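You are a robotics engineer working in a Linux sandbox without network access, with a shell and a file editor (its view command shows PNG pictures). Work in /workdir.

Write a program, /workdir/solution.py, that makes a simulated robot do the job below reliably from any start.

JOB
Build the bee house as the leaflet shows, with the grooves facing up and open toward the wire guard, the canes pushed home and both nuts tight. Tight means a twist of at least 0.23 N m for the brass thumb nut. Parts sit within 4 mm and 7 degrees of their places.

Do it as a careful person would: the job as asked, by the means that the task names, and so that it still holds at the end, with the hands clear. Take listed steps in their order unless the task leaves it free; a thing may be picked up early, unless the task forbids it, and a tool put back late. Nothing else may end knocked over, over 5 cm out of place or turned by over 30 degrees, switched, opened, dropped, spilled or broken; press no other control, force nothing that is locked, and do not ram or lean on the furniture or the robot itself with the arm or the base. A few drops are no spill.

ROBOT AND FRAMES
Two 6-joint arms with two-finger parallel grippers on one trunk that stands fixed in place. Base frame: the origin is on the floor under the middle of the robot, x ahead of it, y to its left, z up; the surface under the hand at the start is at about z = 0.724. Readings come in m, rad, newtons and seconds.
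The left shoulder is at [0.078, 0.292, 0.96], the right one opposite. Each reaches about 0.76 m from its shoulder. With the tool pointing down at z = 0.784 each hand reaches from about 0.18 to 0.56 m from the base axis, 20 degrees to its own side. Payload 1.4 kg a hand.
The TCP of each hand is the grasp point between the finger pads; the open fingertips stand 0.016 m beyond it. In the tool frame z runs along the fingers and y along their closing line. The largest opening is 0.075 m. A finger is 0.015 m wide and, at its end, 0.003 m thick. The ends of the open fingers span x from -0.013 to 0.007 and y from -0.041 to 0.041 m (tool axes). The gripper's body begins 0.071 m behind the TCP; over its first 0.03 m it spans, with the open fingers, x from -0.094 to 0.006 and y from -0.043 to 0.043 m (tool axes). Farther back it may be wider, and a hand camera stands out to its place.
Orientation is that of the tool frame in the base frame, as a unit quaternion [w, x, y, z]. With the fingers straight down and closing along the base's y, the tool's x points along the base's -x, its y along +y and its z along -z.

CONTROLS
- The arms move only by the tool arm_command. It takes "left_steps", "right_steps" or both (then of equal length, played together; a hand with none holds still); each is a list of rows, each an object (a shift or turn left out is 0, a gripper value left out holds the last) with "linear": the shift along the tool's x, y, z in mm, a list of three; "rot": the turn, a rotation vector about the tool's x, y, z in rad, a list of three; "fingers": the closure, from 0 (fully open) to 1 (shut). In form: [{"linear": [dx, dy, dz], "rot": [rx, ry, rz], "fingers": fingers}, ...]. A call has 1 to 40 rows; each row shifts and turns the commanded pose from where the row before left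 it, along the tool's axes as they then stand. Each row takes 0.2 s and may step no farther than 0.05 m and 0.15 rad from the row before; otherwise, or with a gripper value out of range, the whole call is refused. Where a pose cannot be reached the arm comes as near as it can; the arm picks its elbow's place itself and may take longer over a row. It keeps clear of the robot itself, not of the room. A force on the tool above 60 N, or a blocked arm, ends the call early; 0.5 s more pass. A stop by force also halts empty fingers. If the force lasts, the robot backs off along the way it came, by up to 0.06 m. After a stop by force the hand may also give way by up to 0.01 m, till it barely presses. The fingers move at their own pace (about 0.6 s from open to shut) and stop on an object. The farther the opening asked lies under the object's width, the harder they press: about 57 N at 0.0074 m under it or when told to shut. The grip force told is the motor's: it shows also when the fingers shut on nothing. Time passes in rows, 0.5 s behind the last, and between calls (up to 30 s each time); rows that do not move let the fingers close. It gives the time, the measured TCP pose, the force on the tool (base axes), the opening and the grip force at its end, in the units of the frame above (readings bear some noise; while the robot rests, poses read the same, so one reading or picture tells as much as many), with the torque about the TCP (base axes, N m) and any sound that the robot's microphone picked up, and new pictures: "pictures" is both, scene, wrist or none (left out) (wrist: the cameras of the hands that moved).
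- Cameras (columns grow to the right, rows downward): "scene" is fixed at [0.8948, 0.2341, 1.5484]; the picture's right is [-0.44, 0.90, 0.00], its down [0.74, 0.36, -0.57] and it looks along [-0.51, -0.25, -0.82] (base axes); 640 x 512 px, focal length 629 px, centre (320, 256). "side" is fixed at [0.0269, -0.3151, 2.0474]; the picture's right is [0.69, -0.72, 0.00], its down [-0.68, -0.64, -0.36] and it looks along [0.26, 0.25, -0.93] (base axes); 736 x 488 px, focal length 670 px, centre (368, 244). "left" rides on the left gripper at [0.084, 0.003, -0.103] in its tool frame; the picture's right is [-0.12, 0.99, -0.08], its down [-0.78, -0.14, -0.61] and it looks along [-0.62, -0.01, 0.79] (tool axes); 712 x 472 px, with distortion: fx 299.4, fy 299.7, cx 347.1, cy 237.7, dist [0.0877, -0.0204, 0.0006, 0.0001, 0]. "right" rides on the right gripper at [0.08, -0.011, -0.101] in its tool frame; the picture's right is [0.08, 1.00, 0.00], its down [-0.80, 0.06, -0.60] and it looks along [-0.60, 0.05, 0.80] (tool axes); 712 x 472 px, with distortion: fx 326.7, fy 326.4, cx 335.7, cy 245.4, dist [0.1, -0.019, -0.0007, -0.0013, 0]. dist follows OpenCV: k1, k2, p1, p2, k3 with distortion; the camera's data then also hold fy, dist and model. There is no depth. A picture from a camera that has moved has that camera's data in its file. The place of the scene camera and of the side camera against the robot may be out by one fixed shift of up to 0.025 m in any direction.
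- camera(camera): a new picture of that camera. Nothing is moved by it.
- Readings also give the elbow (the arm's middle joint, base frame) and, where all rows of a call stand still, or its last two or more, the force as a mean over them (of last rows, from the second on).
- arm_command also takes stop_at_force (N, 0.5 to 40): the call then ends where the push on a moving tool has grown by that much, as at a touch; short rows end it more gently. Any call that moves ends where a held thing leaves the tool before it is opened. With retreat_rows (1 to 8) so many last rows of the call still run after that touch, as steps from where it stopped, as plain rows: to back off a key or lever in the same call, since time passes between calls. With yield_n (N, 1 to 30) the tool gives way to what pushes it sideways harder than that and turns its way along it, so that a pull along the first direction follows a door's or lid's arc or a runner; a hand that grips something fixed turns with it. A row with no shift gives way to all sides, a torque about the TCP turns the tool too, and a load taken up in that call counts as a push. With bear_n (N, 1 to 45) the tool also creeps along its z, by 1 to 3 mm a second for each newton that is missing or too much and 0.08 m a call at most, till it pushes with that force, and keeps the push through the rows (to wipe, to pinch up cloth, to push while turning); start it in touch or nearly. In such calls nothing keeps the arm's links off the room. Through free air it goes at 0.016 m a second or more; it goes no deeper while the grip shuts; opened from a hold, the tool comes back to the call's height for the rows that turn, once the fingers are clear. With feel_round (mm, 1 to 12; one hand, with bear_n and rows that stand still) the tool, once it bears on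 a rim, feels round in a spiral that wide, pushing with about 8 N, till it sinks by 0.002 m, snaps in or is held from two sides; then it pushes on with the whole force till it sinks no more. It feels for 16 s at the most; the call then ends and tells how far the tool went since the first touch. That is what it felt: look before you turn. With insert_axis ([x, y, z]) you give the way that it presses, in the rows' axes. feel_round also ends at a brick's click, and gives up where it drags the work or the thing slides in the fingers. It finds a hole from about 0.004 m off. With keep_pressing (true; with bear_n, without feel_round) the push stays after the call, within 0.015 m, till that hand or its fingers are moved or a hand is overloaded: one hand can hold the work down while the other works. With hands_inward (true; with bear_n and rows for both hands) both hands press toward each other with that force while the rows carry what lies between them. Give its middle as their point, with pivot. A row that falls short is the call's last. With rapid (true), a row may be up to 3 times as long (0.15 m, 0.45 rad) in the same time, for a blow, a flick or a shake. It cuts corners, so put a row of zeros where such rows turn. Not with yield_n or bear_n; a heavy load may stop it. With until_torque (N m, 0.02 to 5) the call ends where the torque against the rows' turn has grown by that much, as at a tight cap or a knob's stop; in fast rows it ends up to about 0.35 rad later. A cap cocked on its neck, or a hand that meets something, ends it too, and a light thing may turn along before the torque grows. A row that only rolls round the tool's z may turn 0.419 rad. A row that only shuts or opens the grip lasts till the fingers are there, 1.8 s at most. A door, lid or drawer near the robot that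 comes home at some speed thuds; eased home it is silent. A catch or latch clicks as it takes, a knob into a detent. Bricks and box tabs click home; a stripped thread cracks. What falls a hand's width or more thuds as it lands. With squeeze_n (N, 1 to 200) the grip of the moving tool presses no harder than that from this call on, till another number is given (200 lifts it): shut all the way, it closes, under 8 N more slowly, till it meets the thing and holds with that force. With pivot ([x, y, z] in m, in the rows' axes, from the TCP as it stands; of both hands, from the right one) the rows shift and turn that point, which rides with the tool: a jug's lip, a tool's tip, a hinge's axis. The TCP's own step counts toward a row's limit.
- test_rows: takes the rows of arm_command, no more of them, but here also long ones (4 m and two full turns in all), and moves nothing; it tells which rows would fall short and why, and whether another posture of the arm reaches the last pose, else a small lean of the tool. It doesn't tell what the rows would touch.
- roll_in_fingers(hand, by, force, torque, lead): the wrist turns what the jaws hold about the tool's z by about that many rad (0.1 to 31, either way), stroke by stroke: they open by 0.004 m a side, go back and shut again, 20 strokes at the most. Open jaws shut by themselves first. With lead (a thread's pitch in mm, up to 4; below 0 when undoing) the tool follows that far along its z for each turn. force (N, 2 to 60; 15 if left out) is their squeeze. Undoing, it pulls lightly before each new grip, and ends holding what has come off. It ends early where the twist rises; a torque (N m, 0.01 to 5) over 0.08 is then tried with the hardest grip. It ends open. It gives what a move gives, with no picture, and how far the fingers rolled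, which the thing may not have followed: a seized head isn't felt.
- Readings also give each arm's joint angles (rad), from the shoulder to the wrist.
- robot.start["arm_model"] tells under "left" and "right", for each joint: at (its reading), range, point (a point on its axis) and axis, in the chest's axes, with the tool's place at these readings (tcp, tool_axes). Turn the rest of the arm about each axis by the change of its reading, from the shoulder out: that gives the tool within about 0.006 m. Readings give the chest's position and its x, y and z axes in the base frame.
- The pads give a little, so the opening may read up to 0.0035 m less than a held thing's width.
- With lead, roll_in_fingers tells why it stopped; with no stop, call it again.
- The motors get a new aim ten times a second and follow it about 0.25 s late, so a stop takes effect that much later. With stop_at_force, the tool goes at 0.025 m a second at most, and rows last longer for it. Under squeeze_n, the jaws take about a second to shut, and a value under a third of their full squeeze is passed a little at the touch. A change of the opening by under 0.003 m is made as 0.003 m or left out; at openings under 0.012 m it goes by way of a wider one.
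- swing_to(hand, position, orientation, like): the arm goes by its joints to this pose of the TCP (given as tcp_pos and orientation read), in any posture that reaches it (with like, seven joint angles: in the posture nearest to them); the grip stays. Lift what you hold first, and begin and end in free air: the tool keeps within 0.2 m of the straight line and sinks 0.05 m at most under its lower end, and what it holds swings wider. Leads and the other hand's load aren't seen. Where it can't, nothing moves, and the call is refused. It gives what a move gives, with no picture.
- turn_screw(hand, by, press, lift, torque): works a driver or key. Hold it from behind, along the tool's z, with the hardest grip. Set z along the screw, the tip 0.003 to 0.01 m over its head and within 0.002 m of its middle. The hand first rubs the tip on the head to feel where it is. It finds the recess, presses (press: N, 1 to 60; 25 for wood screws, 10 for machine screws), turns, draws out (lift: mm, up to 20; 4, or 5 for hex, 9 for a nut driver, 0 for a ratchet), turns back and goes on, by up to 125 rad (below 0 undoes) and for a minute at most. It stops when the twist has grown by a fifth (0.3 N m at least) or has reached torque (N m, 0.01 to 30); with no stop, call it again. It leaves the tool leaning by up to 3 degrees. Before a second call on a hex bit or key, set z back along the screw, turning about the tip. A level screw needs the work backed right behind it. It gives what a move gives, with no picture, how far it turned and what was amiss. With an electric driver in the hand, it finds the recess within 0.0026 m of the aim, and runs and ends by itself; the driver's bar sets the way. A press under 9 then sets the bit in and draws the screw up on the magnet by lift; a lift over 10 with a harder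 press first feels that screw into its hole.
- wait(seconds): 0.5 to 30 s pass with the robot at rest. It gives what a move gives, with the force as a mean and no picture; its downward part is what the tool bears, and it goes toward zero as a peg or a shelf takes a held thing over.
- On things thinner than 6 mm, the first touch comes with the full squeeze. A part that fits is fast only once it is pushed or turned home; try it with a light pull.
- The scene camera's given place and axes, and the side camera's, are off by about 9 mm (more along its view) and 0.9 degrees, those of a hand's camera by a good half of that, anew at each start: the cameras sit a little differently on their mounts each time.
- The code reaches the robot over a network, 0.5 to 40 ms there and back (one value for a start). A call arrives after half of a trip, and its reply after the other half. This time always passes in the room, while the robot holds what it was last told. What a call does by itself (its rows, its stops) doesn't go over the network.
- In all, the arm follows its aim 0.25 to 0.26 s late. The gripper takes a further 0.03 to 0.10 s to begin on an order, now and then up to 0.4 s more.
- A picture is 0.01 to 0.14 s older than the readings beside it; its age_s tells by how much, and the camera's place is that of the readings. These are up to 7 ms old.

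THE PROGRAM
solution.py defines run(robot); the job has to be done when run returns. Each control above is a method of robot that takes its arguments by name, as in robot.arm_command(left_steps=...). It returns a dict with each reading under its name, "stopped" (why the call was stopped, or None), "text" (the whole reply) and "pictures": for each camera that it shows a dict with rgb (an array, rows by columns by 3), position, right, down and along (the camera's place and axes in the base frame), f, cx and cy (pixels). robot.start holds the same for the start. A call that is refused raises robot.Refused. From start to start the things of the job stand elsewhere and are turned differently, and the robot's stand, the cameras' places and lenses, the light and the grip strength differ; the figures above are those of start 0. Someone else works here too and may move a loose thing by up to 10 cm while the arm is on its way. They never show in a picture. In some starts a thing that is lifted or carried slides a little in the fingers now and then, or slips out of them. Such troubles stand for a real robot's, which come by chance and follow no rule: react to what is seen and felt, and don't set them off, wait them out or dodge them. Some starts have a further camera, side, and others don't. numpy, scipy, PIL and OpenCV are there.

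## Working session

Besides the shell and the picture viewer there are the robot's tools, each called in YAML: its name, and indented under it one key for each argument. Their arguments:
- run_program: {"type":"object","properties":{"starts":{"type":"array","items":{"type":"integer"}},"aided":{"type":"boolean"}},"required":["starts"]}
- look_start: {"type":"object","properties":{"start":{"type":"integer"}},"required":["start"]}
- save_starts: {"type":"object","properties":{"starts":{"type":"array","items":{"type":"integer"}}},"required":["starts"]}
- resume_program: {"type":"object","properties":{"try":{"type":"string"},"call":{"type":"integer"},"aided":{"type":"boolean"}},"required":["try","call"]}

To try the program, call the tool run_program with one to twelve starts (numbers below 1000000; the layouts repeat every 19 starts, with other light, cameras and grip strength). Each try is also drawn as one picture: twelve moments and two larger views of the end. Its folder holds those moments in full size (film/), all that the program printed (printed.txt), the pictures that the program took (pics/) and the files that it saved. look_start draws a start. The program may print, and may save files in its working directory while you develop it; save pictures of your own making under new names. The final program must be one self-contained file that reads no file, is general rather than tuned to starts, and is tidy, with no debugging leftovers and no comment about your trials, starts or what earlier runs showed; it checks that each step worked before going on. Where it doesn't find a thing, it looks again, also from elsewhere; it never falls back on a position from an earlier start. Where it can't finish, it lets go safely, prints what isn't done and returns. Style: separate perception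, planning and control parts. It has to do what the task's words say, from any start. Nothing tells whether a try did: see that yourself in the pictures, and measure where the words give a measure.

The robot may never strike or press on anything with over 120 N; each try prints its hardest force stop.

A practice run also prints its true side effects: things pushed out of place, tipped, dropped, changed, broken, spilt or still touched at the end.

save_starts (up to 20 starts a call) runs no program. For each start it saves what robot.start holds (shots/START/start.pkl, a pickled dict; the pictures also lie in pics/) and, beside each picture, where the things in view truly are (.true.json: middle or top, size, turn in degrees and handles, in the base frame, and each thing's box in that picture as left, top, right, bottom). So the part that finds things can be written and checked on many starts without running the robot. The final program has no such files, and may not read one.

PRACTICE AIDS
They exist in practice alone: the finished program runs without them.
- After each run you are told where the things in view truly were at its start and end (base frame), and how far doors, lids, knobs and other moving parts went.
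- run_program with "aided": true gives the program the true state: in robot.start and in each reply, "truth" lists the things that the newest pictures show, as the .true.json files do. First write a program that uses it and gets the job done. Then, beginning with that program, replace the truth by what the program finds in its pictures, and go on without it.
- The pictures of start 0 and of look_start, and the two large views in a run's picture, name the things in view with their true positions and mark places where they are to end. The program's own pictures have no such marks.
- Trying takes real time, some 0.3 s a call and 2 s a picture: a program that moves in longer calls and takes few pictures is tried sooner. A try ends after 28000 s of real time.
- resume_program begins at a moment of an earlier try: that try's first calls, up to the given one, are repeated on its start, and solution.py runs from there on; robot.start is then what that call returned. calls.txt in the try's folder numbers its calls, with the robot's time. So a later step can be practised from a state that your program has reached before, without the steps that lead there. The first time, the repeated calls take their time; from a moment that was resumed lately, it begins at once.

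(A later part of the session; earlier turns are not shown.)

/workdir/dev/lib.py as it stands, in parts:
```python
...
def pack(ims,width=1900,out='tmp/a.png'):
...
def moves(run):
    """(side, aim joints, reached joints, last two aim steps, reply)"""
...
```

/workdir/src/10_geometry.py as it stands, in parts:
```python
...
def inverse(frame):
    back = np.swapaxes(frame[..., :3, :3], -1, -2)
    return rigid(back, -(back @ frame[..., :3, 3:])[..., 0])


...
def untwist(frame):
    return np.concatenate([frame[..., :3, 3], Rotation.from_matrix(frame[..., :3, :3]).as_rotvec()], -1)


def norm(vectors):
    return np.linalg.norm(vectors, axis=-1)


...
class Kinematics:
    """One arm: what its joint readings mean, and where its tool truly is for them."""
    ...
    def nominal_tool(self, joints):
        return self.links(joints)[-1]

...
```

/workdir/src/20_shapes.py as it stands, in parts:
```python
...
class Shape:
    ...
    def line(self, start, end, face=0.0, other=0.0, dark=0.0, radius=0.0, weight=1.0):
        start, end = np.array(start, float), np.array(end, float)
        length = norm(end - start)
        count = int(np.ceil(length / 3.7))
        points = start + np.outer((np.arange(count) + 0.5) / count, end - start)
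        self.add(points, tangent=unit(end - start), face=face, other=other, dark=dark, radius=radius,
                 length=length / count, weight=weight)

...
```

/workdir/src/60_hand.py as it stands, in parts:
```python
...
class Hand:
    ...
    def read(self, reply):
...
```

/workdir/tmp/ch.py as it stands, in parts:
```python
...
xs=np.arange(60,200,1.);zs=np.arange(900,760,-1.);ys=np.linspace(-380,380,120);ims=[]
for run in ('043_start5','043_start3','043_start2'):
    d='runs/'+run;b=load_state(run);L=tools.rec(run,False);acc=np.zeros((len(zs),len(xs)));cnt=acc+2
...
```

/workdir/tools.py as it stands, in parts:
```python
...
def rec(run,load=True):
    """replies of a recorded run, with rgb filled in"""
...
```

```bash
cd /workdir && cat > tmp/r3.py <<'E'
exec(open('dev/lib.py').read())
K=Kinematics('right');L=tools.rec('044_start2',False)
for s,i,qa,q,st,d,r in moves('044_start2'):
    if s=='right' and (i in (142,143,145,146,164,165,166,167,168,169,180,183,184,185)):
        e=K.nominal_tool(q)@inverse(K.nominal_tool(qa));print(i,len(L[i][1]['right_steps']),qa.round(2),d.round(1),(1000*untwist(e)[3:]).round())
print([j['range'] for j in L[0][2]['arm_model']['right']['joints']] if 'joints' in L[0][2]['arm_model']['right'] else L[0][2]['arm_model']['right'].keys())
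E
./py tmp/r3.py
```

```text
142 5 [0.92 0.52 2.02 0.29 2.04 1.01] [-2.7 -2.9 -3.9] [-10.   4.  -0.]
143 11 [0.58 0.84 1.04 0.7  1.79 0.32] [-2.7 -1.9  1.1] [-4.  1.  3.]
145 5 [0.58 0.86 1.11 0.64 1.77 0.31] [-1.   0.1  4.7] [ -2. -13.  -2.]
146 3 [0.58 0.83 1.09 0.65 1.78 0.31] [-3.3 -1.3 -6.8] [-12.  13.  -0.]
164 3 [0.58 0.83 1.07 0.68 1.78 0.31] [-4.5 -3.2 -8.9] [-14.  20.   1.]
165 3 [0.58 0.86 1.06 0.68 1.78 0.31] [-1.8 -3.1  2. ] [-1. -2.  1.]
166 14 [0.58 0.87 1.09 0.65 1.78 0.31] [-0.6 -1.9  2.6] [ 1. -5.  4.]
167 5 [0.58 0.89 1.14 0.58 1.77 0.31] [-1.2 -0.8  4.3] [ 2. -9.  5.]
168 5 [0.58 0.9  1.16 0.55 1.78 0.31] [-0.9 -1.2 13.3] [ 2. -9.  4.]
169 3 [0.57 0.85 1.14 0.59 1.77 0.31] [-3.8 -1.9  1.5] [-10.  12.   6.]
180 3 [0.57 0.84 1.16 0.58 1.77 0.3 ] [-2.7 -3.6  2.4] [-4.  7.  8.]
183 5 [0.58 0.85 1.03 0.72 1.78 0.31] [-3.  -6.6  4.9] [-6.  9.  6.]
184 3 [0.58 0.85 1.03 0.72 1.78 0.31] [-2.4 -7.3  8.5] [-8.  7.  6.]
185 5 [0.58 0.85 1.08 0.67 1.78 0.31] [-2.  -7.1 10.1] [-5.  5.  1.]
dict_keys(['at', 'range', 'point', 'axis', 'slides', 'tcp', 'tool_axes'])
```

```bash
cd /workdir && cat > tmp/r3.py <<'E'
exec(open('dev/lib.py').read())
import matplotlib
E
python3 -c "import matplotlib" 2>&1; cat > tmp/r3.py <<'E'
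exec(open('dev/lib.py').read())
ims=[]
for run,side,hi in (('044_start2','right',330),('044_start4','right',200),('043_start3','right',270),('043_start5','right',170)):
    im=np.full((210,1890,3),255,np.uint8);sc=1880/hi
    for z in (-10,0,10): cv2.line(im,(0,105-6*z),(1890,105-6*z),(200,200,200))
    L=tools.rec(run,False)
    for s,i,qa,q,st,d,r in moves(run):
        if s!=side: continue
        for k,c in enumerate(((0,0,255),(0,160,0),(255,0,0))): cv2.circle(im,(int(i*sc),int(105-6*d[k])),2,c,-1)
        cv2.line(im,(int(i*sc),209),(int(i*sc),int(209-4*norm(np.array(r[s+'_force'])))),(0,0,0))
    for i in range(0,hi,20): cv2.putText(im,str(i),(int(i*sc),12),0,.4,(0,0,0))
    ims.append(im)
pack(ims)
E
./py tmp/r3.py
```

```text
Traceback (most recent call last):
  File "<string>", line 1, in <module>
    import matplotlib
ModuleNotFoundError: No module named 'matplotlib'
```

View /workdir/tmp/a.png

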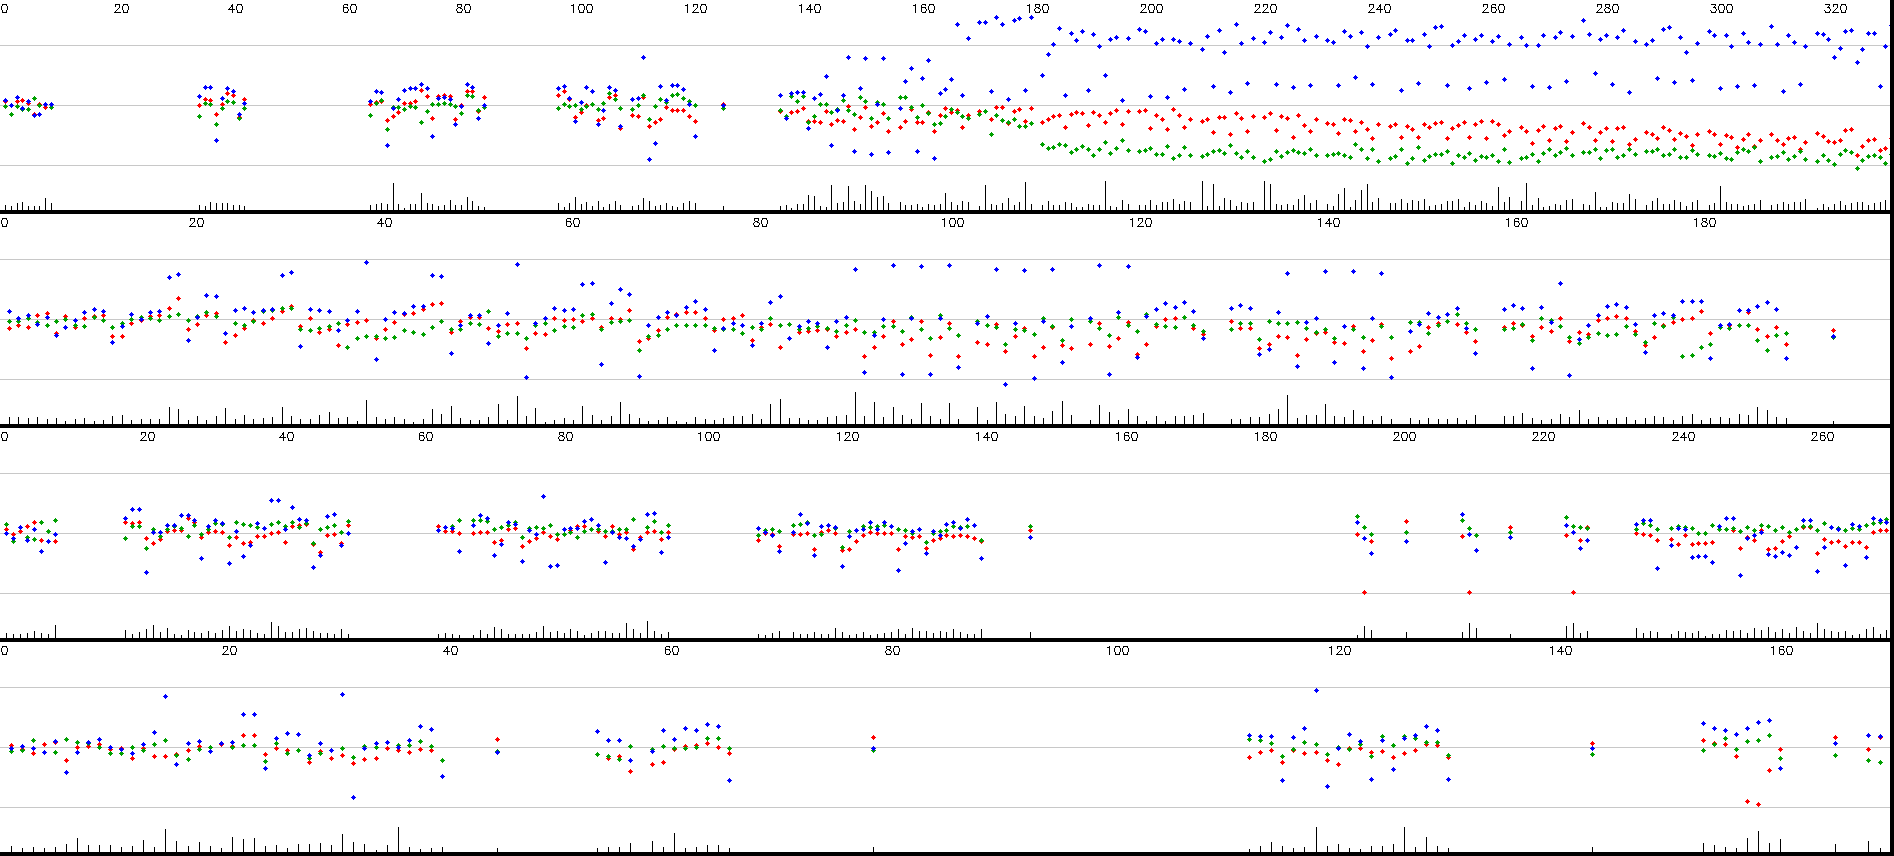

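```bash
cd /workdir && cat > tmp/r3.py <<'E'
exec(open('dev/lib.py').read())
L=tools.rec('044_start2',False)
for n in (144,145,166,167,168,169,179,180,181,182,183,184):
    name,kw,r=L[n]
    if 'right_tcp_pos' in r: print(n,name,len(kw.get('right_steps',[])),r['clock'],r['right_tcp_pos'],r['right_width'],r['right_grasp_force'],r['stopped'],np.sum([x['linear'] for x in kw.get('right_steps',[])],0))
print(L[168][1]);print(L[168][2]['text'][-200:])
E
./py tmp/r3.py | sed -E 's/([0-9]\.[0-9]{4})[0-9]+/\1/g'; grep -E "^(167|168|169)\b" runs/044_start2/calls.txt | cut -c1-300
```

```text
144 arm_command 4 385.4 [0.5336, -0.0139, 0.876] 0.044 59.0 None [11.23 -2.27 12.53]
145 arm_command 5 386.9 [0.5353, -0.0135, 0.8699] 0.044 58.2 None [5.   0.56 7.5 ]
166 arm_command 14 427.7 [0.5358, -0.0142, 0.8683] 0.044 58.3 None [5.09 0.09 7.46]
167 arm_command 5 429.3 [0.5364, -0.0156, 0.8489] 0.044 58.8 None [10.84 -2.42 18.16]
168 arm_command 5 430.8 [0.5364, -0.0156, 0.8489] 0.044 58.7 None [5.02 0.58 7.49]
169 arm_command 3 432.0 [0.5365, -0.0164, 0.8661] 0.044 58.4 None [-18.11  -1.07 -22.86]
179 arm_command 14 450.4 [0.536, -0.0159, 0.8495] 0.044 58.8 None [5.25 0.47 7.4 ]
180 arm_command 3 451.6 [0.5365, -0.0172, 0.8676] 0.044 59.2 None [-18.13  -2.03 -24.08]
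181 arm_command 4 452.9 [0.5361, -0.0164, 0.867] 0.044 59.4 None [9.07 0.82 9.25]
183 arm_command 5 455.0 [0.5351, -0.0205, 0.8945] 0.044 59.2 None [-21.37  -1.21 -30.33]
184 arm_command 3 456.2 [0.5355, -0.0186, 0.899] 0.044 59.1 None [-0.82  2.6  -0.63]
{'right_steps': [{'linear': [1.0529, 0.1213, 1.5696], 'rot': [-1.9639e-05, -1.7271e-05, -0.0001]}, {'linear': [1.0531, 0.1214, 1.5696], 'rot': [-1.9597e-05, -1.7136e-05, -0.0001]}, {'linear': [1.3709, 0.1580, 2.0427], 'rot': [-2.5444e-05, -2.2105e-05, -0.0001]}, {'linear': [1.5474, 0.1785, 2.3049], 'rot': [-2.8630e-05, -2.4683e-05, -0.0002]}, {'linear': [0, 0, 0]}], 'pictures': 'none'}
ight_elbow: [0.2448, -0.18, 1.1311]
right joints allow a turn about the tool's z of: [1.745, 0.0]
chest position: [0.0001, 0.0001, 0.96]
chest axes: [[1.0, 0.0, 0.0], [0.0, 1.0, 0.0], [0.0, 0.0, 1.0]]
167 429.3 s arm_command
168 430.8 s arm_command
169 432.0 s arm_command
```

```bash
cd /workdir && ./tr 044_start4 | grep -E "hover|before|fed" | awk '($1>=84 && $1<=160)' | cut -c1-110; ./tr 044_start4 | grep -v fly | awk '($1>=175 && $1<=215)' | cut -c1-140; ./ov 044_start4 0.44 o0195_l o0203_r o0211_l 2>&1 | tail -1;  ls runs/044_start4 | grep -E "^o0(19|20|21)" | tr '\n' ' '
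```

```text
89    hover [0.47 -1.6 -1.3 0.63 -0.33 -0.14] grasp [4.6 0.89 18.4 179.9 30.0 0.35]
91    fed 0 6.59 [1.4 1.2 0.00] [1.8 1.5 7.3]
93    before [4.3 2.2 -2.9 -0.04 0.30 0.48]
95    fed 1 7.53 [1.9 -1.0 0.00] [-0.20 -0.40 3.9]
98    fed 2 7.50 [1.9 -1.2 0.00] [0.20 0.00 4.9]
101    fed 3 7.38 [2.7 -0.10 0.00] [-0.30 0.70 4.9]
104    before [2.2 -0.31 -1.9 0.45 0.09 -0.68]
106    fed 4 6.87 [1.5 -1.1 0.00] [1.0 -0.30 4.9]
109    fed 5 6.69 [3.9 -0.64 0.00] [0.00 -0.40 4.1]
112    fed 6 7.00 [2.5 0.49 0.00] [-1.0 -1.0 2.6]
115    before [4.1 1.9 -1.2 -0.03 0.03 0.04]
117    fed 7 7.47 [1.5 -1.9 0.00] [2.5 1.9 3.1]
120    fed 8 7.36 [3.7 -0.69 0.00] [0.30 -0.70 3.2]
123    fed 9 -0.15 [1.4 -0.47 0.00] [-0.50 -1.5 -0.20]
125    fed 0 0.59 [1.1 -0.48 0.00] [1.3 0.60 -0.70]
135    hover [1.9 -0.98 -0.18 0.34 0.23 0.03] grasp [7.0 0.68 21.2 -180.0 19.8 0.08]
137    fed 0 6.32 [2.1 2.5 0.00] [0.80 0.30 6.7]
139    before [1.4 2.2 -0.49 -0.14 -0.14 0.08]
141    fed 1 6.94 [3.0 0.13 0.00] [-1.6 -1.2 4.3]
144    fed 2 6.99 [2.1 -0.78 0.00] [-1.2 0.00 3.0]
147    fed 3 6.71 [2.3 -0.25 0.00] [-0.30 -0.30 1.5]
150    before [4.7 1.3 -2.0 0.16 -0.07 -0.06]
152    fed 4 -0.38 [1.1 0.34 0.00] [-0.30 0.90 -0.80]
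154    fed 0 -0.32 [1.3 -1.1 0.00] [0.30 0.70 0.10]
175     look r [1.1 0.01 -0.02] *flor:0.86/196 *cack:0.86/124 roof:0.86/327 cack:0.87/134 shll:0.82/86
175    placed 0.86 [0.53 0.45 -0.00 -0.16 -0.07 -0.13]
175 floor path 6.68 [527.4 -153.7 158.8 512.3 -176.3 159.4 512.3 -176.3 159.4 417.8 -81.5 3.4] -4.06
175 stroke right [37.6 -34.5 76.7 180.0 10.0 0.00] 29
176     look r [0.01 1.4 0.44] *flor:0.89/313 roof:0.89/385 cack:0.83/123 cack:0.86/74 shll:0.84/96
177    at grip [1.5 -3.7 2.9]
178    width 44.40
180    dragged [0.70 0.10 1.9] [478.5 -147.5 724.3 104.9 -0.62 -0.20]
182     look r [1.7 5.3 -0.21] *flor:0.88/353 cack:0.90/121 roof:0.64/151 cack:0.81/72 wird:0.36/64
182    floor [479.6 -146.3 723.7 107.0 0.08 0.10]
182 floor path 4.79 [479.6 -146.3 107.0 439.6 -150.0 95.0 439.6 -150.0 95.0 416.4 -65.4 -0.43] -5.93
182 stroke right [-37.6 34.5 76.7 -0.00 10.0 0.00] 36
184     look r [2.5 4.6 0.13] *flor:0.91/301 cack:0.90/130 cack:0.92/87 roof:0.85/213 shll:0.07/23
185    at grip [1.9 2.5 1.1]
186    width 44.40
188    dragged [-0.90 -2.8 1.2] [413.3 -70.1 724.6 1.3 -0.31 -1.2]
190     look r [3.7 5.0 -0.48] *flor:0.89/341 cack:0.91/119 cack:0.83/95 roof:0.80/126 wack:0.31/89
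190    floor [414.1 -68.7 723.5 1.3 -0.06 -0.02]
190 PLAN cane left 0.94 [602.3 206.4 167.0] [45.1 180.0 20.0]
191     look l [-0.23 0.58 0.12] *cane:0.79/80 roof:0.56/334 cane:0.74/68 cane:0.79/51 cane:0.74/44
192    at grip [0.32 -0.16 0.33]
193    width 11.10
196     look l [2.8 7.5 -0.89] *cane:0.72/43 *flor:0.81/181 wird:0.56/126 wack:0.57/91 shll:0.23/99
196    hover [7.2 8.5 -3.0 -1.1 0.69 0.15] grasp [-48.2 -0.50 12.8 0.55 18.9 0.13]
198     look l [0.47 6.1 -0.54] *cane:0.69/37 *flor:0.87/239 wird:0.57/132 shll:0.27/103 wack:0.52/88
198    fed 0 1.04 [0.00 0.36 0.41] [-1.0 -0.30 0.70]
199    release 19.00 31.59 [0.00 1.4 3.5] [-5.4 1.7 1.2]
201     look l [-7.8 5.2 -0.28] *flor:0.84/340 *cane:0.39/34 cack:0.86/97 cack:0.88/84 wird:0.62/141
201    placed 0.39 [-19.8 -0.09 -0.36 -0.30 0.85 0.05]
203     look r [-7.9 2.9 -0.03] *flor:0.74/186 cack:0.63/147 cack:0.85/69 roof:0.83/212 cane:0.35/34
204     look r [-1.9 -2.7 -8.7] *flor:0.09/156 cack:0.07/142 roof:0.12/271 cack:0.20/95 cane:0.28/71
205     look r [0.76 6.7 1.0] *flor:0.35/177 cack:0.36/151 roof:0.12/236 cack:0.36/62 cane:0.43/70
206     look r [-1.8 -1.5 4.5] roof:0.18/249 wack:0.77/54 nuut:0.78/46 cane:0.49/28 cane:0.66/31
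206 detect floor 1 [0.47]
206 SETBACK the floor has been moved
206 PLAN cane left 1.20 [615.5 171.5 166.9] [45.1 180.0 20.0]
207     look l [-1.4 -0.03 -0.40] *cane:0.85/81 roof:0.16/349 cane:0.80/83 cane:0.70/57 nuut:0.71/22
208    at grip [0.43 -0.62 -0.34]
209    width 10.80
212     look l [1.7 -3.7 0.90] *cane:0.66/41 *flor:0.34/222 roof:0.21/281 wird:0.37/103 wack:0.67/98
213     look l [1.3 -2.9 0.33] *cane:0.66/41 *flor:0.34/223 roof:0.21/280 wird:0.36/103 wack:0.67/98
214     look r [-0.42 -4.0 2.3] roof:0.06/314 shll:0.62/92 wack:0.60/78 wird:0.48/48 lend:0.83/41
214 detect floor 1 [0.62]
214 SETBACK the floor has been moved
215     look l [0.76 -1.9 1.7] *cane:0.67/41 *flor:0.80/197 roof:0.31/181 wird:0.37/97 wack:0.69/96
215    hover [2.9 -0.85 -0.84 0.22 0.16 -0.01] grasp [-51.0 -0.10 14.9 0.43 18.8 -0.32]
AttributeError: 'NoneType' object has no attribute 'shape'
o0190_r.jpg o0191_l.jpg o0196_l.jpg o0198_l.jpg o0201_l.jpg o0203_r.jpg o0204_r.jpg o0205_r.jpg o0206_r.jpg o0207_l.jpg o0212_l.jpg o0213_l.jpg o0214_r.jpg o0215_l.jpg o0217_l.jpg 
```

```bash
cd /workdir && wc -l src/* && cat src/60_hand*
```

```text
   219 src/10_geometry.py
   300 src/20_shapes.py
   294 src/30_perception.py
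   138 src/35_calibration.py
   195 src/40_room.py
   451 src/50_planning.py
   105 src/60_hand.py
   447 src/70_job.py
  2149 total


# =============================================================================
# Control: the hands
# =============================================================================

class Hand:
    """One arm with its gripper: turns paths of the true tool pose into rows, and keeps the readings."""

    FRICTION = np.array([0.003, 0.007, 0.002, 0.0005, 0.0035, 0.002])
    STIFFNESS = np.array([80.0, 80, 80, 10, 10, 10])

    def __init__(self, robot, side):
        self.robot, self.side = robot, side
        self.arm = Kinematics(side)
        self.held, self.drift = None, np.eye(4)
        self.lead, self.droop = np.zeros(6), np.zeros(6)
        self.read(robot.start)
        self.aim = self.reading
        self.arm.bracket = inverse(self.reading) @ camera_pose(robot.start["pictures"][side])
        self.view = View(robot.start["pictures"][side], self.arm, self.joints, self.width)

    def read(self, reply):
        side = self.side
        turn = Rotation.from_quat(reply[side + "_orientation"], scalar_first=True)
        self.reading = rigid(turn.as_matrix(), 1000 * np.array(reply[side + "_tcp_pos"]))
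        self.joints = self.arm.nominal_joints(self.reading)
        self.width = 1000 * reply[side + "_width"]
        self.force, self.torque = np.array(reply[side + "_force"]), reply[side + "_wrist_torque"][2]
        self.picture = (reply.get("pictures") or {}).get(side)
        self.stopped = reply.get("stopped") or "hand out of reach" in reply.get("text", "")
        if self.stopped:
            self.aim = self.reading

    @property
    def pose(self):
        return self.drift @ self.arm.tool(self.joints)

    @property
    def load(self):
        return placed(self.held.local, self.held.shape.solids) if self.held else NO_SOLIDS

    @property
    def solids(self):
        return arm_solids(self.arm, self.joints, self.pose, self.width)

    def joints_for(self, tools):
        return self.arm.joints(inverse(self.drift) @ tools)

    def paced(self, joints, speed):
        """A path of joint angles cut into the steps of single rows, with a gentle start and end."""
        tools = self.arm.nominal_tool(joints)
        steps = untwist(inverse(tools[:-1]) @ tools[1:])
        distance = np.r_[0, np.cumsum(np.maximum(norm(steps[:, :3]), 330 * norm(steps[:, 3:])) + 1e-6)]
        clock = np.linspace(0, 1, int(7.5 * distance[-1] / speed) + 3)
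        eased = distance[-1] * clock ** 2 * (3 - 2 * clock)
        return np.column_stack([np.interp(eased, distance, angles) for angles in joints.T])

    def pressing(self, joints, force):
        """The aims for the soft joints at which the fingertips push with a force."""
        return joints + self.arm.torques(joints, force) / self.STIFFNESS

    def rows(self, path):
        """Rows along a path of joint angles, leading each joint by what its friction and the load hold back."""
        rows = []
        for before, after in itertools.pairwise(self.pressing(path, Z * (self.held.shape.weight if self.held else 0))):
            self.lead = np.clip(self.lead + 4 * (after - before), -self.FRICTION, self.FRICTION)
            target = self.arm.nominal_tool(after + self.lead + self.droop)
            step = untwist(inverse(self.aim) @ target)
            count = int(max(norm(step[:3]) / 49, norm(step[3:]) / 0.148)) + 1
            for aim in self.aim @ twist(np.outer(np.arange(1, count + 1) / count, step)):
                step = untwist(inverse(self.aim) @ aim)
                rows.append({"linear": step[:3].tolist(), "rot": step[3:].tolist()})
                self.aim = twist(untwist(aim))
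        return rows

    def command(self, rows, picture=False, **options):
        for start in range(0, len(rows), 40):
            last = start + 40 >= len(rows)
            self.read(self.robot.arm_command(**{self.side + "_steps": rows[start:start + 40]},
                                             pictures="wrist" if picture and last else "none", **options))
            if self.stopped:
                raise Setback(f"the {self.side} hand was held up")

    def play(self, joints, speed=None, width=None, **options):
        """Moves along a path of joint angles; without a speed, each of its steps takes one row."""
        rows = self.rows(self.paced(joints, speed) if speed else joints) + [{"linear": [0, 0, 0]}]
        if width is not None:
            rows[0]["fingers"] = 1 - width / OPEN
        self.command(rows, **options)

    def fly(self, joints, width, **options):
        """Moves quickly through free air, and learns from where the joints come to rest."""
        self.drift = np.eye(4)
        self.play(joints, 220, width, **options)
        trace("    fly", self.side[0], self.held.shape.name[:6] if self.held else "-", 1000 * (self.joints - joints[-1]), 1000 * self.droop, self.lead / self.FRICTION)
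        self.droop += 0.1 * np.clip(joints[-1] - self.joints, -0.006, 0.006)

    def glide(self, *tools, speed=80, force=(0, 0, 0), **options):
        """Moves the tool along straight lines through these poses, pushing on what it touches with a force."""
        way = np.concatenate([straight(*pair) for pair in itertools.pairwise([self.pose, *tools])])
        self.play(np.r_[[self.joints], self.pressing(self.joints_for(way), force)], speed, **options)

    def set_width(self, width, **options):
        self.command([{"fingers": float(np.clip(1 - width / OPEN, 0, 1))}], **options)
```

```bash
cd /workdir && sed -n 1,330p src/70_job*
```

```text
# =============================================================================
# Control: the job
# =============================================================================

SURVEY = {
    "left": [(290, 130, 930, 0, -15), (400, 150, 930, -10, 5), (290, 330, 930, 0, -20), (300, 250, 930, 55, 5),
             (440, 340, 930, 0, 0), (400, 330, 920, -60, 15), (300, 360, 930, -10, 20), (500, 300, 930, 0, 15)],
    "right": [(250, -240, 950, -50, 10), (250, -245, 930, 0, -12), (380, -170, 930, -10, 0), (330, -170, 920, 60, 10),
              (290, -70, 930, 0, -15), (400, -70, 930, 10, 10), (350, -100, 920, -45, 20), (300, -170, 930, 0, 20)],
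}


def survey(robot, hands):
    """Views of the whole table from both hands."""
    views = [hand.view for hand in hands]
    for places in zip(*(SURVEY[hand.side] for hand in hands)):
        rows = [hand.rows(hand.paced(hand.joints_for(straight(hand.pose, pose(*place) @ DOWN)), 230))
                for hand, place in zip(hands, places)]
        count = max(map(len, rows)) + 1
        reply = robot.arm_command(pictures="wrist", **{
            hand.side + "_steps": some + [{"linear": [0, 0, 0]}] * (count - len(some)) for hand, some in zip(hands, rows)})
        for hand in hands:
            hand.read(reply)
            views.append(View(hand.picture, hand.arm, hand.joints, hand.width))
    return views


class Builder:
    """Carries out the steps with both hands, looking before and after each."""

    PATIENCE, TIGHT = 7, 0.36

    def __init__(self, robot):
        self.robot = robot
        self.hands = [Hand(robot, side) for side in ("left", "right")]
        self.room = Room(survey(robot, self.hands))
        self.planner = Planner(self.room, self.hands)
        self.steps = leaflet_steps()

    @property
    def floor(self):
        return self.room.all(FLOOR)[0]

    def look(self, hands, doubts):
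        """Corrects the hands, their loads and the parts in view by a picture from each hand."""
        for hand in hands:
            picture = hand.picture or self.robot.camera(camera=hand.side)["pictures"][hand.side]
            hand.view = View(picture, hand.arm, hand.joints, hand.width, self.planner.other(hand).solids)
            hand.drift, hand.picture = np.eye(4), None
            if hand.held:
                hand.held.attach(hand.view)
        fit = self.room.observe([hand.view for hand in hands], doubts)
        for hand in hands:
            hand.drift = twist(untwist(hand.view.pose @ inverse(hand.arm.tool(hand.joints) @ hand.arm.mount())))
            if hand.held:
                hand.held.attach(hand)
        trace_look(self, hands, doubts, fit)
        return fit

    def travel(self, hand, tool, width=None, picture=False):
        """Takes a hand to a pose by a free way; the other hand makes room if it has to."""
        other = self.planner.other(hand)
        way = self.planner.route(hand, tool, width or hand.width)
        near = self.planner.berth(hand, arm_solids(hand.arm, hand.arm.joints(tool), tool, OPEN, hand.load)[None])[0] < 30
        if (way is None or near) and tool is not self.planner.homes[hand]:
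            self.park(other)
            way = self.planner.route(hand, tool, width or hand.width)
        if way is None:
            raise Setback(f"no free way for the {hand.side} hand")
        hand.fly(way, width, picture=picture)

    def park(self, hand):
        if norm((hand.pose - self.planner.homes[hand])[:3, 3]) > 20:
            self.travel(hand, self.planner.homes[hand])

    def watch(self, hand, point, parts, skip=0, height=70):
        """Brings a hand's camera to where it sees these parts; tells whether there is such a place."""
        for tool in self.planner.viewpoints(hand, point, parts, height)[skip:skip + 3]:
            if norm((tool - hand.pose)[:3, 3]) < 30 and np.trace(tool[:3, :3].T @ hand.pose[:3, :3]) > 2.95:
                return True
            if self.planner.route(hand, tool, hand.width) is not None:
                self.travel(hand, tool, None if hand.held else OPEN, picture=True)
                return True
        return False

    def search(self, shape, near=(400, 0)):
        """Looks for one more part of a shape: from three sides round a place, then all over the table."""
        places = np.array(list(itertools.product((250, 450, 650), range(-480, 480, 190))))
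        places = sorted(places[self.planner.inland(places) > -120], key=lambda place: norm(place - near))
        views = []
        for number, place in enumerate(np.array([near] * 3 + places)):
            ghosts = [Part(shape, pose(*place + offset, self.room.table)) for offset in itertools.product((-70, 0, 70), repeat=2)]
            for hand in sorted(self.hands, key=lambda hand: norm(hand.arm.base[:2] - place)):
                if not hand.held and self.watch(hand, ghosts[4].middle, ghosts, skip=6 * number * (number < 3), height=160):
                    self.look([hand], {})
                    views.append(hand.view)
                    for part in self.room.detect(shape, views[-3:], 1, place - 140, place + 140):
                        self.room.resolve([part], views[-3:])
                        return part
                    break
        raise Setback(f"no {shape.name} is to be seen")

    def find_again(self, part):
        """Searches for a part that is not where it was; what it carries has gone with it."""
        family, clutter = self.room.family(part), self.room.clutter
        self.room.parts = [other for other in self.room.parts if other not in family]
        self.room.clutter = np.concatenate([clutter, solids_of(family)])
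        found = self.search(assembly(part, family), part.middle[:2])
        part.pose, part.direction_proof = found.pose, found.direction_proof
        self.room.parts[-1:], self.room.clutter = family, clutter

    def confirm(self, hand, part):
        """Looks at a resting part; if it is not where it was, it is searched for."""
        doubt = (1, 0.5, 0, 3, 0, 0.5) if part.parent else (15, 2, 0, 0, 0, 1) if part.shape is CANE else NUDGED
        if self.look([hand], {part: doubt}).quality(part) < 0.5:
            self.relocate([hand], part.parent or part)

    def check_house(self, eyes, doubts=()):
        if self.look(eyes, {self.floor: NUDGED, **dict(doubts)}).quality(self.floor, unseen=1.0) < 0.5:
            self.relocate(eyes, self.floor)

    def relocate(self, eyes, part):
        if self.look(eyes, {part: PUSHED}).quality(part) < 0.55:
            self.find_again(part)
            raise Setback(f"the {part.shape.name} has been moved")

    def grip(self, hand, part, grasp):
        """Looks at a part from just above and shuts the fingers on it."""
        grasps, before = GRASPS[part.shape], part.pose
        self.travel(hand, shift(z=42) @ part.pose @ grasp, grasps.opening, picture=True)
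        self.confirm(hand, part)
        if part.shape is BLOCK and part.direction_proof < 6 - self.planner.setbacks / 2:
            self.watch(hand, part.middle, [Part(BLOCK_ENDS, part.pose)], skip=self.planner.setbacks // 2)
            self.confirm(hand, part)
            raise Setback("the bores of the cane block are not to be seen")
        if dot(before[:3, 0], part.pose[:3, 0]) < 0:
            raise Setback(f"the {part.shape.name} lies the other way round")
        tool = part.pose @ grasp
        hand.glide(shift(z=30) @ tool, tool)
        trace("   at grip", (inverse(tool) @ hand.pose)[:3, 3])
        hand.set_width(0)
        trace("   width", hand.width)
        if not grasps.holds(hand.width):
            hand.set_width(grasps.opening)
            hand.glide(shift(z=42) @ tool)
            raise Setback(f"the grasp of the {part.shape.name} failed")

    def pick(self, hand, part, grasp):
        self.grip(hand, part, grasp)
        hand.held = part
        part.attach(hand)
        part.local = shift(y=-part.local[1, 3]) @ part.local
        hand.glide(shift(z=100 if part.shape in WALLS else 35) @ hand.pose, speed=120)

    def let_go(self, hand, parent, width, *way):
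        hand.set_width(width)
        hand.held.attach(parent)
        hand.held = None
        hand.glide(*way, speed=140, picture=True)

    def put_down(self, hand, spot):
        part = hand.held
        self.travel(hand, shift(z=35) @ spot @ inverse(part.local), picture=True)
        self.look([hand], {})
        tool = spot @ inverse(part.local)
        hand.glide(shift(z=25) @ tool, shift(z=-1.5) @ tool)
        self.let_go(hand, None, GRASPS[part.shape].opening, shift(z=42) @ tool)
        part.pose = spot
        self.confirm(hand, part)

    def slide(self, hand, part, touch, move):
        """Slides a flat part over the table with the fingertips."""
        self.travel(hand, shift(z=30) @ part.pose @ touch, 0, picture=True)
        self.confirm(hand, part)
        hand.glide(part.pose @ touch)
        hand.glide(move @ part.pose @ touch, speed=60, force=-6 * Z)
        part.pose = shift(*transform(hand.pose - part.pose @ touch, 16 * Z)[:2]) @ part.pose
        trace("   slid", hand.force, coordinates(part.pose))
        hand.glide(shift(z=40) @ hand.pose)
        hand.set_width(OPEN, picture=True)
        self.relocate([hand], part)
        trace("   slid", coordinates(part.pose))

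    def offset(self, part, goal):
        """How far a part is out of its seat along the way, and its miss across it (floor's axes)."""
        miss = (inverse(self.floor.pose) @ part.pose - goal.seat)[:3, 3]
        return miss @ goal.way_out, miss - (miss @ goal.way_out) * goal.way_out

    def tool_at(self, hand, goal, distance):
        return self.floor.pose @ goal.at(distance) @ inverse(hand.held.local)

    def pass_gate(self, hand, goal, gate, eyes):
        """Takes the held part through a gate; while it is held up, it is drawn back, looked at and tried again."""
        part = hand.held
        on_rod = part.shape not in (CANE, *WALLS)
        ends = np.outer([-1, 1], X * (ROD_X * (part.shape is not NUT) if on_rod else part.shape.bounds[1, 0]))

        def lag_behind(frame):
            return (transform(inverse(self.floor.pose) @ part.pose - frame, ends) @ goal.way_out).max()

        for attempt in range(18 if on_rod else 7):
            if attempt == 4:
                self.add_witness(eyes, part)
            way = entry(goal, gate, unit(-part.local[0, :3] * [1, 1, 0]), attempt)
            if (attempt % 3 == 1 if on_rod else attempt) or (attempt == 0 and part.shape in (ROOF, NUT, *WALLS)):
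                hand.glide(self.floor.pose @ shift(*7 * goal.way_out) @ way[0] @ inverse(part.local), picture=True)
                self.check_house(eyes)
                trace("   before", coordinates(inverse(self.floor.pose @ shift(*7 * goal.way_out) @ way[0]) @ part.pose))
                if lag_behind(way[0]) > 20:
                    break
            tools = self.floor.pose @ way @ inverse(part.local)
            hand.glide(shift(*rotate(self.floor.pose, 4 * goal.way_out)) @ tools[0], tools[0])
            hand.play(hand.joints_for(tools), picture=not on_rod)
            if not on_rod:
                self.check_house(eyes)
            trace("   fed", attempt, lag_behind(way[-1]), self.offset(part, goal)[1], hand.force)
            if lag_behind(way[-1]) < (6 if part.shape is CANE else 3.5):
                return
            hand.glide(shift(*rotate(self.floor.pose, 8 * goal.way_out)) @ hand.pose)
        hand.glide(self.tool_at(hand, goal, goal.clear))
        raise Setback(f"the {part.shape.name} does not go in")

    def add_witness(self, eyes, part):
        """Lets the other hand look on too, if it can."""
        other = self.planner.other(eyes[0])
        if other not in eyes and self.watch(other, (part.middle + self.floor.middle) / 2, [part, self.floor]):
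            eyes.append(other)

    def push_home(self, goal):
        """Pushes a part into its seat with the shut fingers, and looks where it ends."""
        hand, tool = self.planner.push(goal.part, goal)

        def tool_at(distance):
            return self.floor.pose @ goal.at(distance) @ tool

        self.travel(hand, tool_at(goal.gap + 16), 0, picture=True)
        self.check_house([hand])
        hand.glide(tool_at(-10), speed=45, picture=True)
        goal.part.local = goal.seat
        self.check_house([hand])
        lag = max(transform(hand.pose - tool_at(0), 16 * Z) @ rotate(self.floor.pose, goal.way_out), 0)
        trace("   pushed", transform(hand.pose - tool_at(0), 16 * Z), hand.force)
        goal.part.local = goal.at(lag)
        hand.glide(tool_at(lag + 22), picture=True)
        self.inspect([hand], goal)

    def inspect(self, eyes, goal):
        """Looks where a part sits that has been let go."""
        part = goal.part
        fit = self.look(eyes, {self.floor: NUDGED, part: np.r_[1 + 4 * np.abs(goal.way_out), 1, 3, 1]})
        trace("   placed", fit.quality(part), coordinates(inverse(goal.seat) @ part.local))
        if fit.quality(part, unseen=1.0) < 0.35:
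            part.attach(None)
            goal.part = None
            self.find_again(part)
            raise Setback(f"the {part.shape.name} has not stayed in its place")

    def seat(self, goal):
        """Makes sure that a fitted part is home; if it will not go, it counts as loose again."""
        for limit in (2, 2.5, 3):
            if goal.gap > limit:
                self.push_home(goal)
        if goal.gap > 4:
            goal.part.attach(None)
            goal.part = None
            raise Setback(f"the {goal.shape.name} does not go home")

    def fit(self, hand, goal):
        """Brings the held part into its seat and lets go of it."""
        part = hand.held
        risk = self.planner.fitting(hand, part, goal, inverse(part.local)[None])
        part.local = part.local @ inverse(alike_turns(part.shape)[risk.argmin()])
        self.travel(hand, self.tool_at(hand, goal, goal.clear), picture=True)
        eyes = [hand]
        if part.shape in (ROOF, NUT):
            self.add_witness(eyes, part)
        self.check_house(eyes)
        trace("   hover", coordinates(inverse(self.floor.pose @ goal.at(goal.clear)) @ part.pose), "grasp", coordinates(inverse(part.local) @ DOWN))
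        for gate in goal.gates:
            self.pass_gate(hand, goal, gate, eyes)
        distance = self.planner.release_distance(hand, goal) + (4 if part.shape is CANE else -0.5)
        hand.glide(self.tool_at(hand, goal, distance))
        trace("   release", distance, *self.offset(part, goal), hand.force)
        away = shift(z=ROD_TOP + 35 - transform(inverse(self.floor.pose), hand.pose[:3, 3])[2]) @ hand.pose
        self.let_go(hand, self.floor, GRASPS[part.shape].width + 7, away)
        goal.part, part.local = part, goal.at(distance * (part.shape is CANE))
        self.inspect(eyes, goal)

    def bring_floor_near(self, place):
        """Slides the house toward a work place."""
        def near(aim):
            return norm((coordinates(self.floor.pose)[[0, 1, 3]] - aim) @ np.linalg.inv(WORK_SPREAD)) < 1.4

        end = place
        for _ in range(6):
            if near(end):
                return
            frames, end = self.planner.floor_path(place)
            if near(end):
                return
            hand, grasp, count = self.planner.stroke(frames)
            trace("stroke", hand.side, coordinates(grasp @ DOWN), count)
            self.park(self.planner.other(hand))
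            self.grip(hand, self.floor, grasp)
            self.floor.attach(hand)
            try:
                hand.glide(*frames[1:count] @ inverse(self.floor.local), speed=70)
                trace("   dragged", hand.force, coordinates(self.floor.pose))
                hand.set_width(GRASPS[FLOOR].opening)
            finally:
                x, y, _, yaw = coordinates(self.floor.pose)[:4]
                self.floor.local, self.floor.parent = pose(x, y, frames[0, 2, 3], yaw), None
            hand.glide(shift(z=75) @ hand.pose, picture=True)
            self.relocate([hand], self.floor)
            trace("   floor", coordinates(self.floor.pose))

    def turn(self, hand, tools, firm):
        """Turns a nut by one stroke; tells the largest twist and the last pose that was reached.

        A firm stroke bears down, so that the house stays put, and goes in steps that shorten as the twist rises.
        """
        hand.set_width(0, squeeze_n=200 if firm else 15)
        path, done, twists = hand.pressing(hand.joints_for(tools), -Z * (14 if firm else 3)), 0, [0.0]
        held = GRASPS[NUT].holds(hand.width)
        while held and done < len(path) - 1 and twists[-1] < self.TIGHT and np.sum(np.array(twists) > 0.2) < 7:
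            count = len(path) if not firm else 3 if done and twists[-1] < 0.12 else 1
            start, done = done, min(done + count, len(path) - 1)
            hand.play(path[[start, *range(start, done + 1)]])
```

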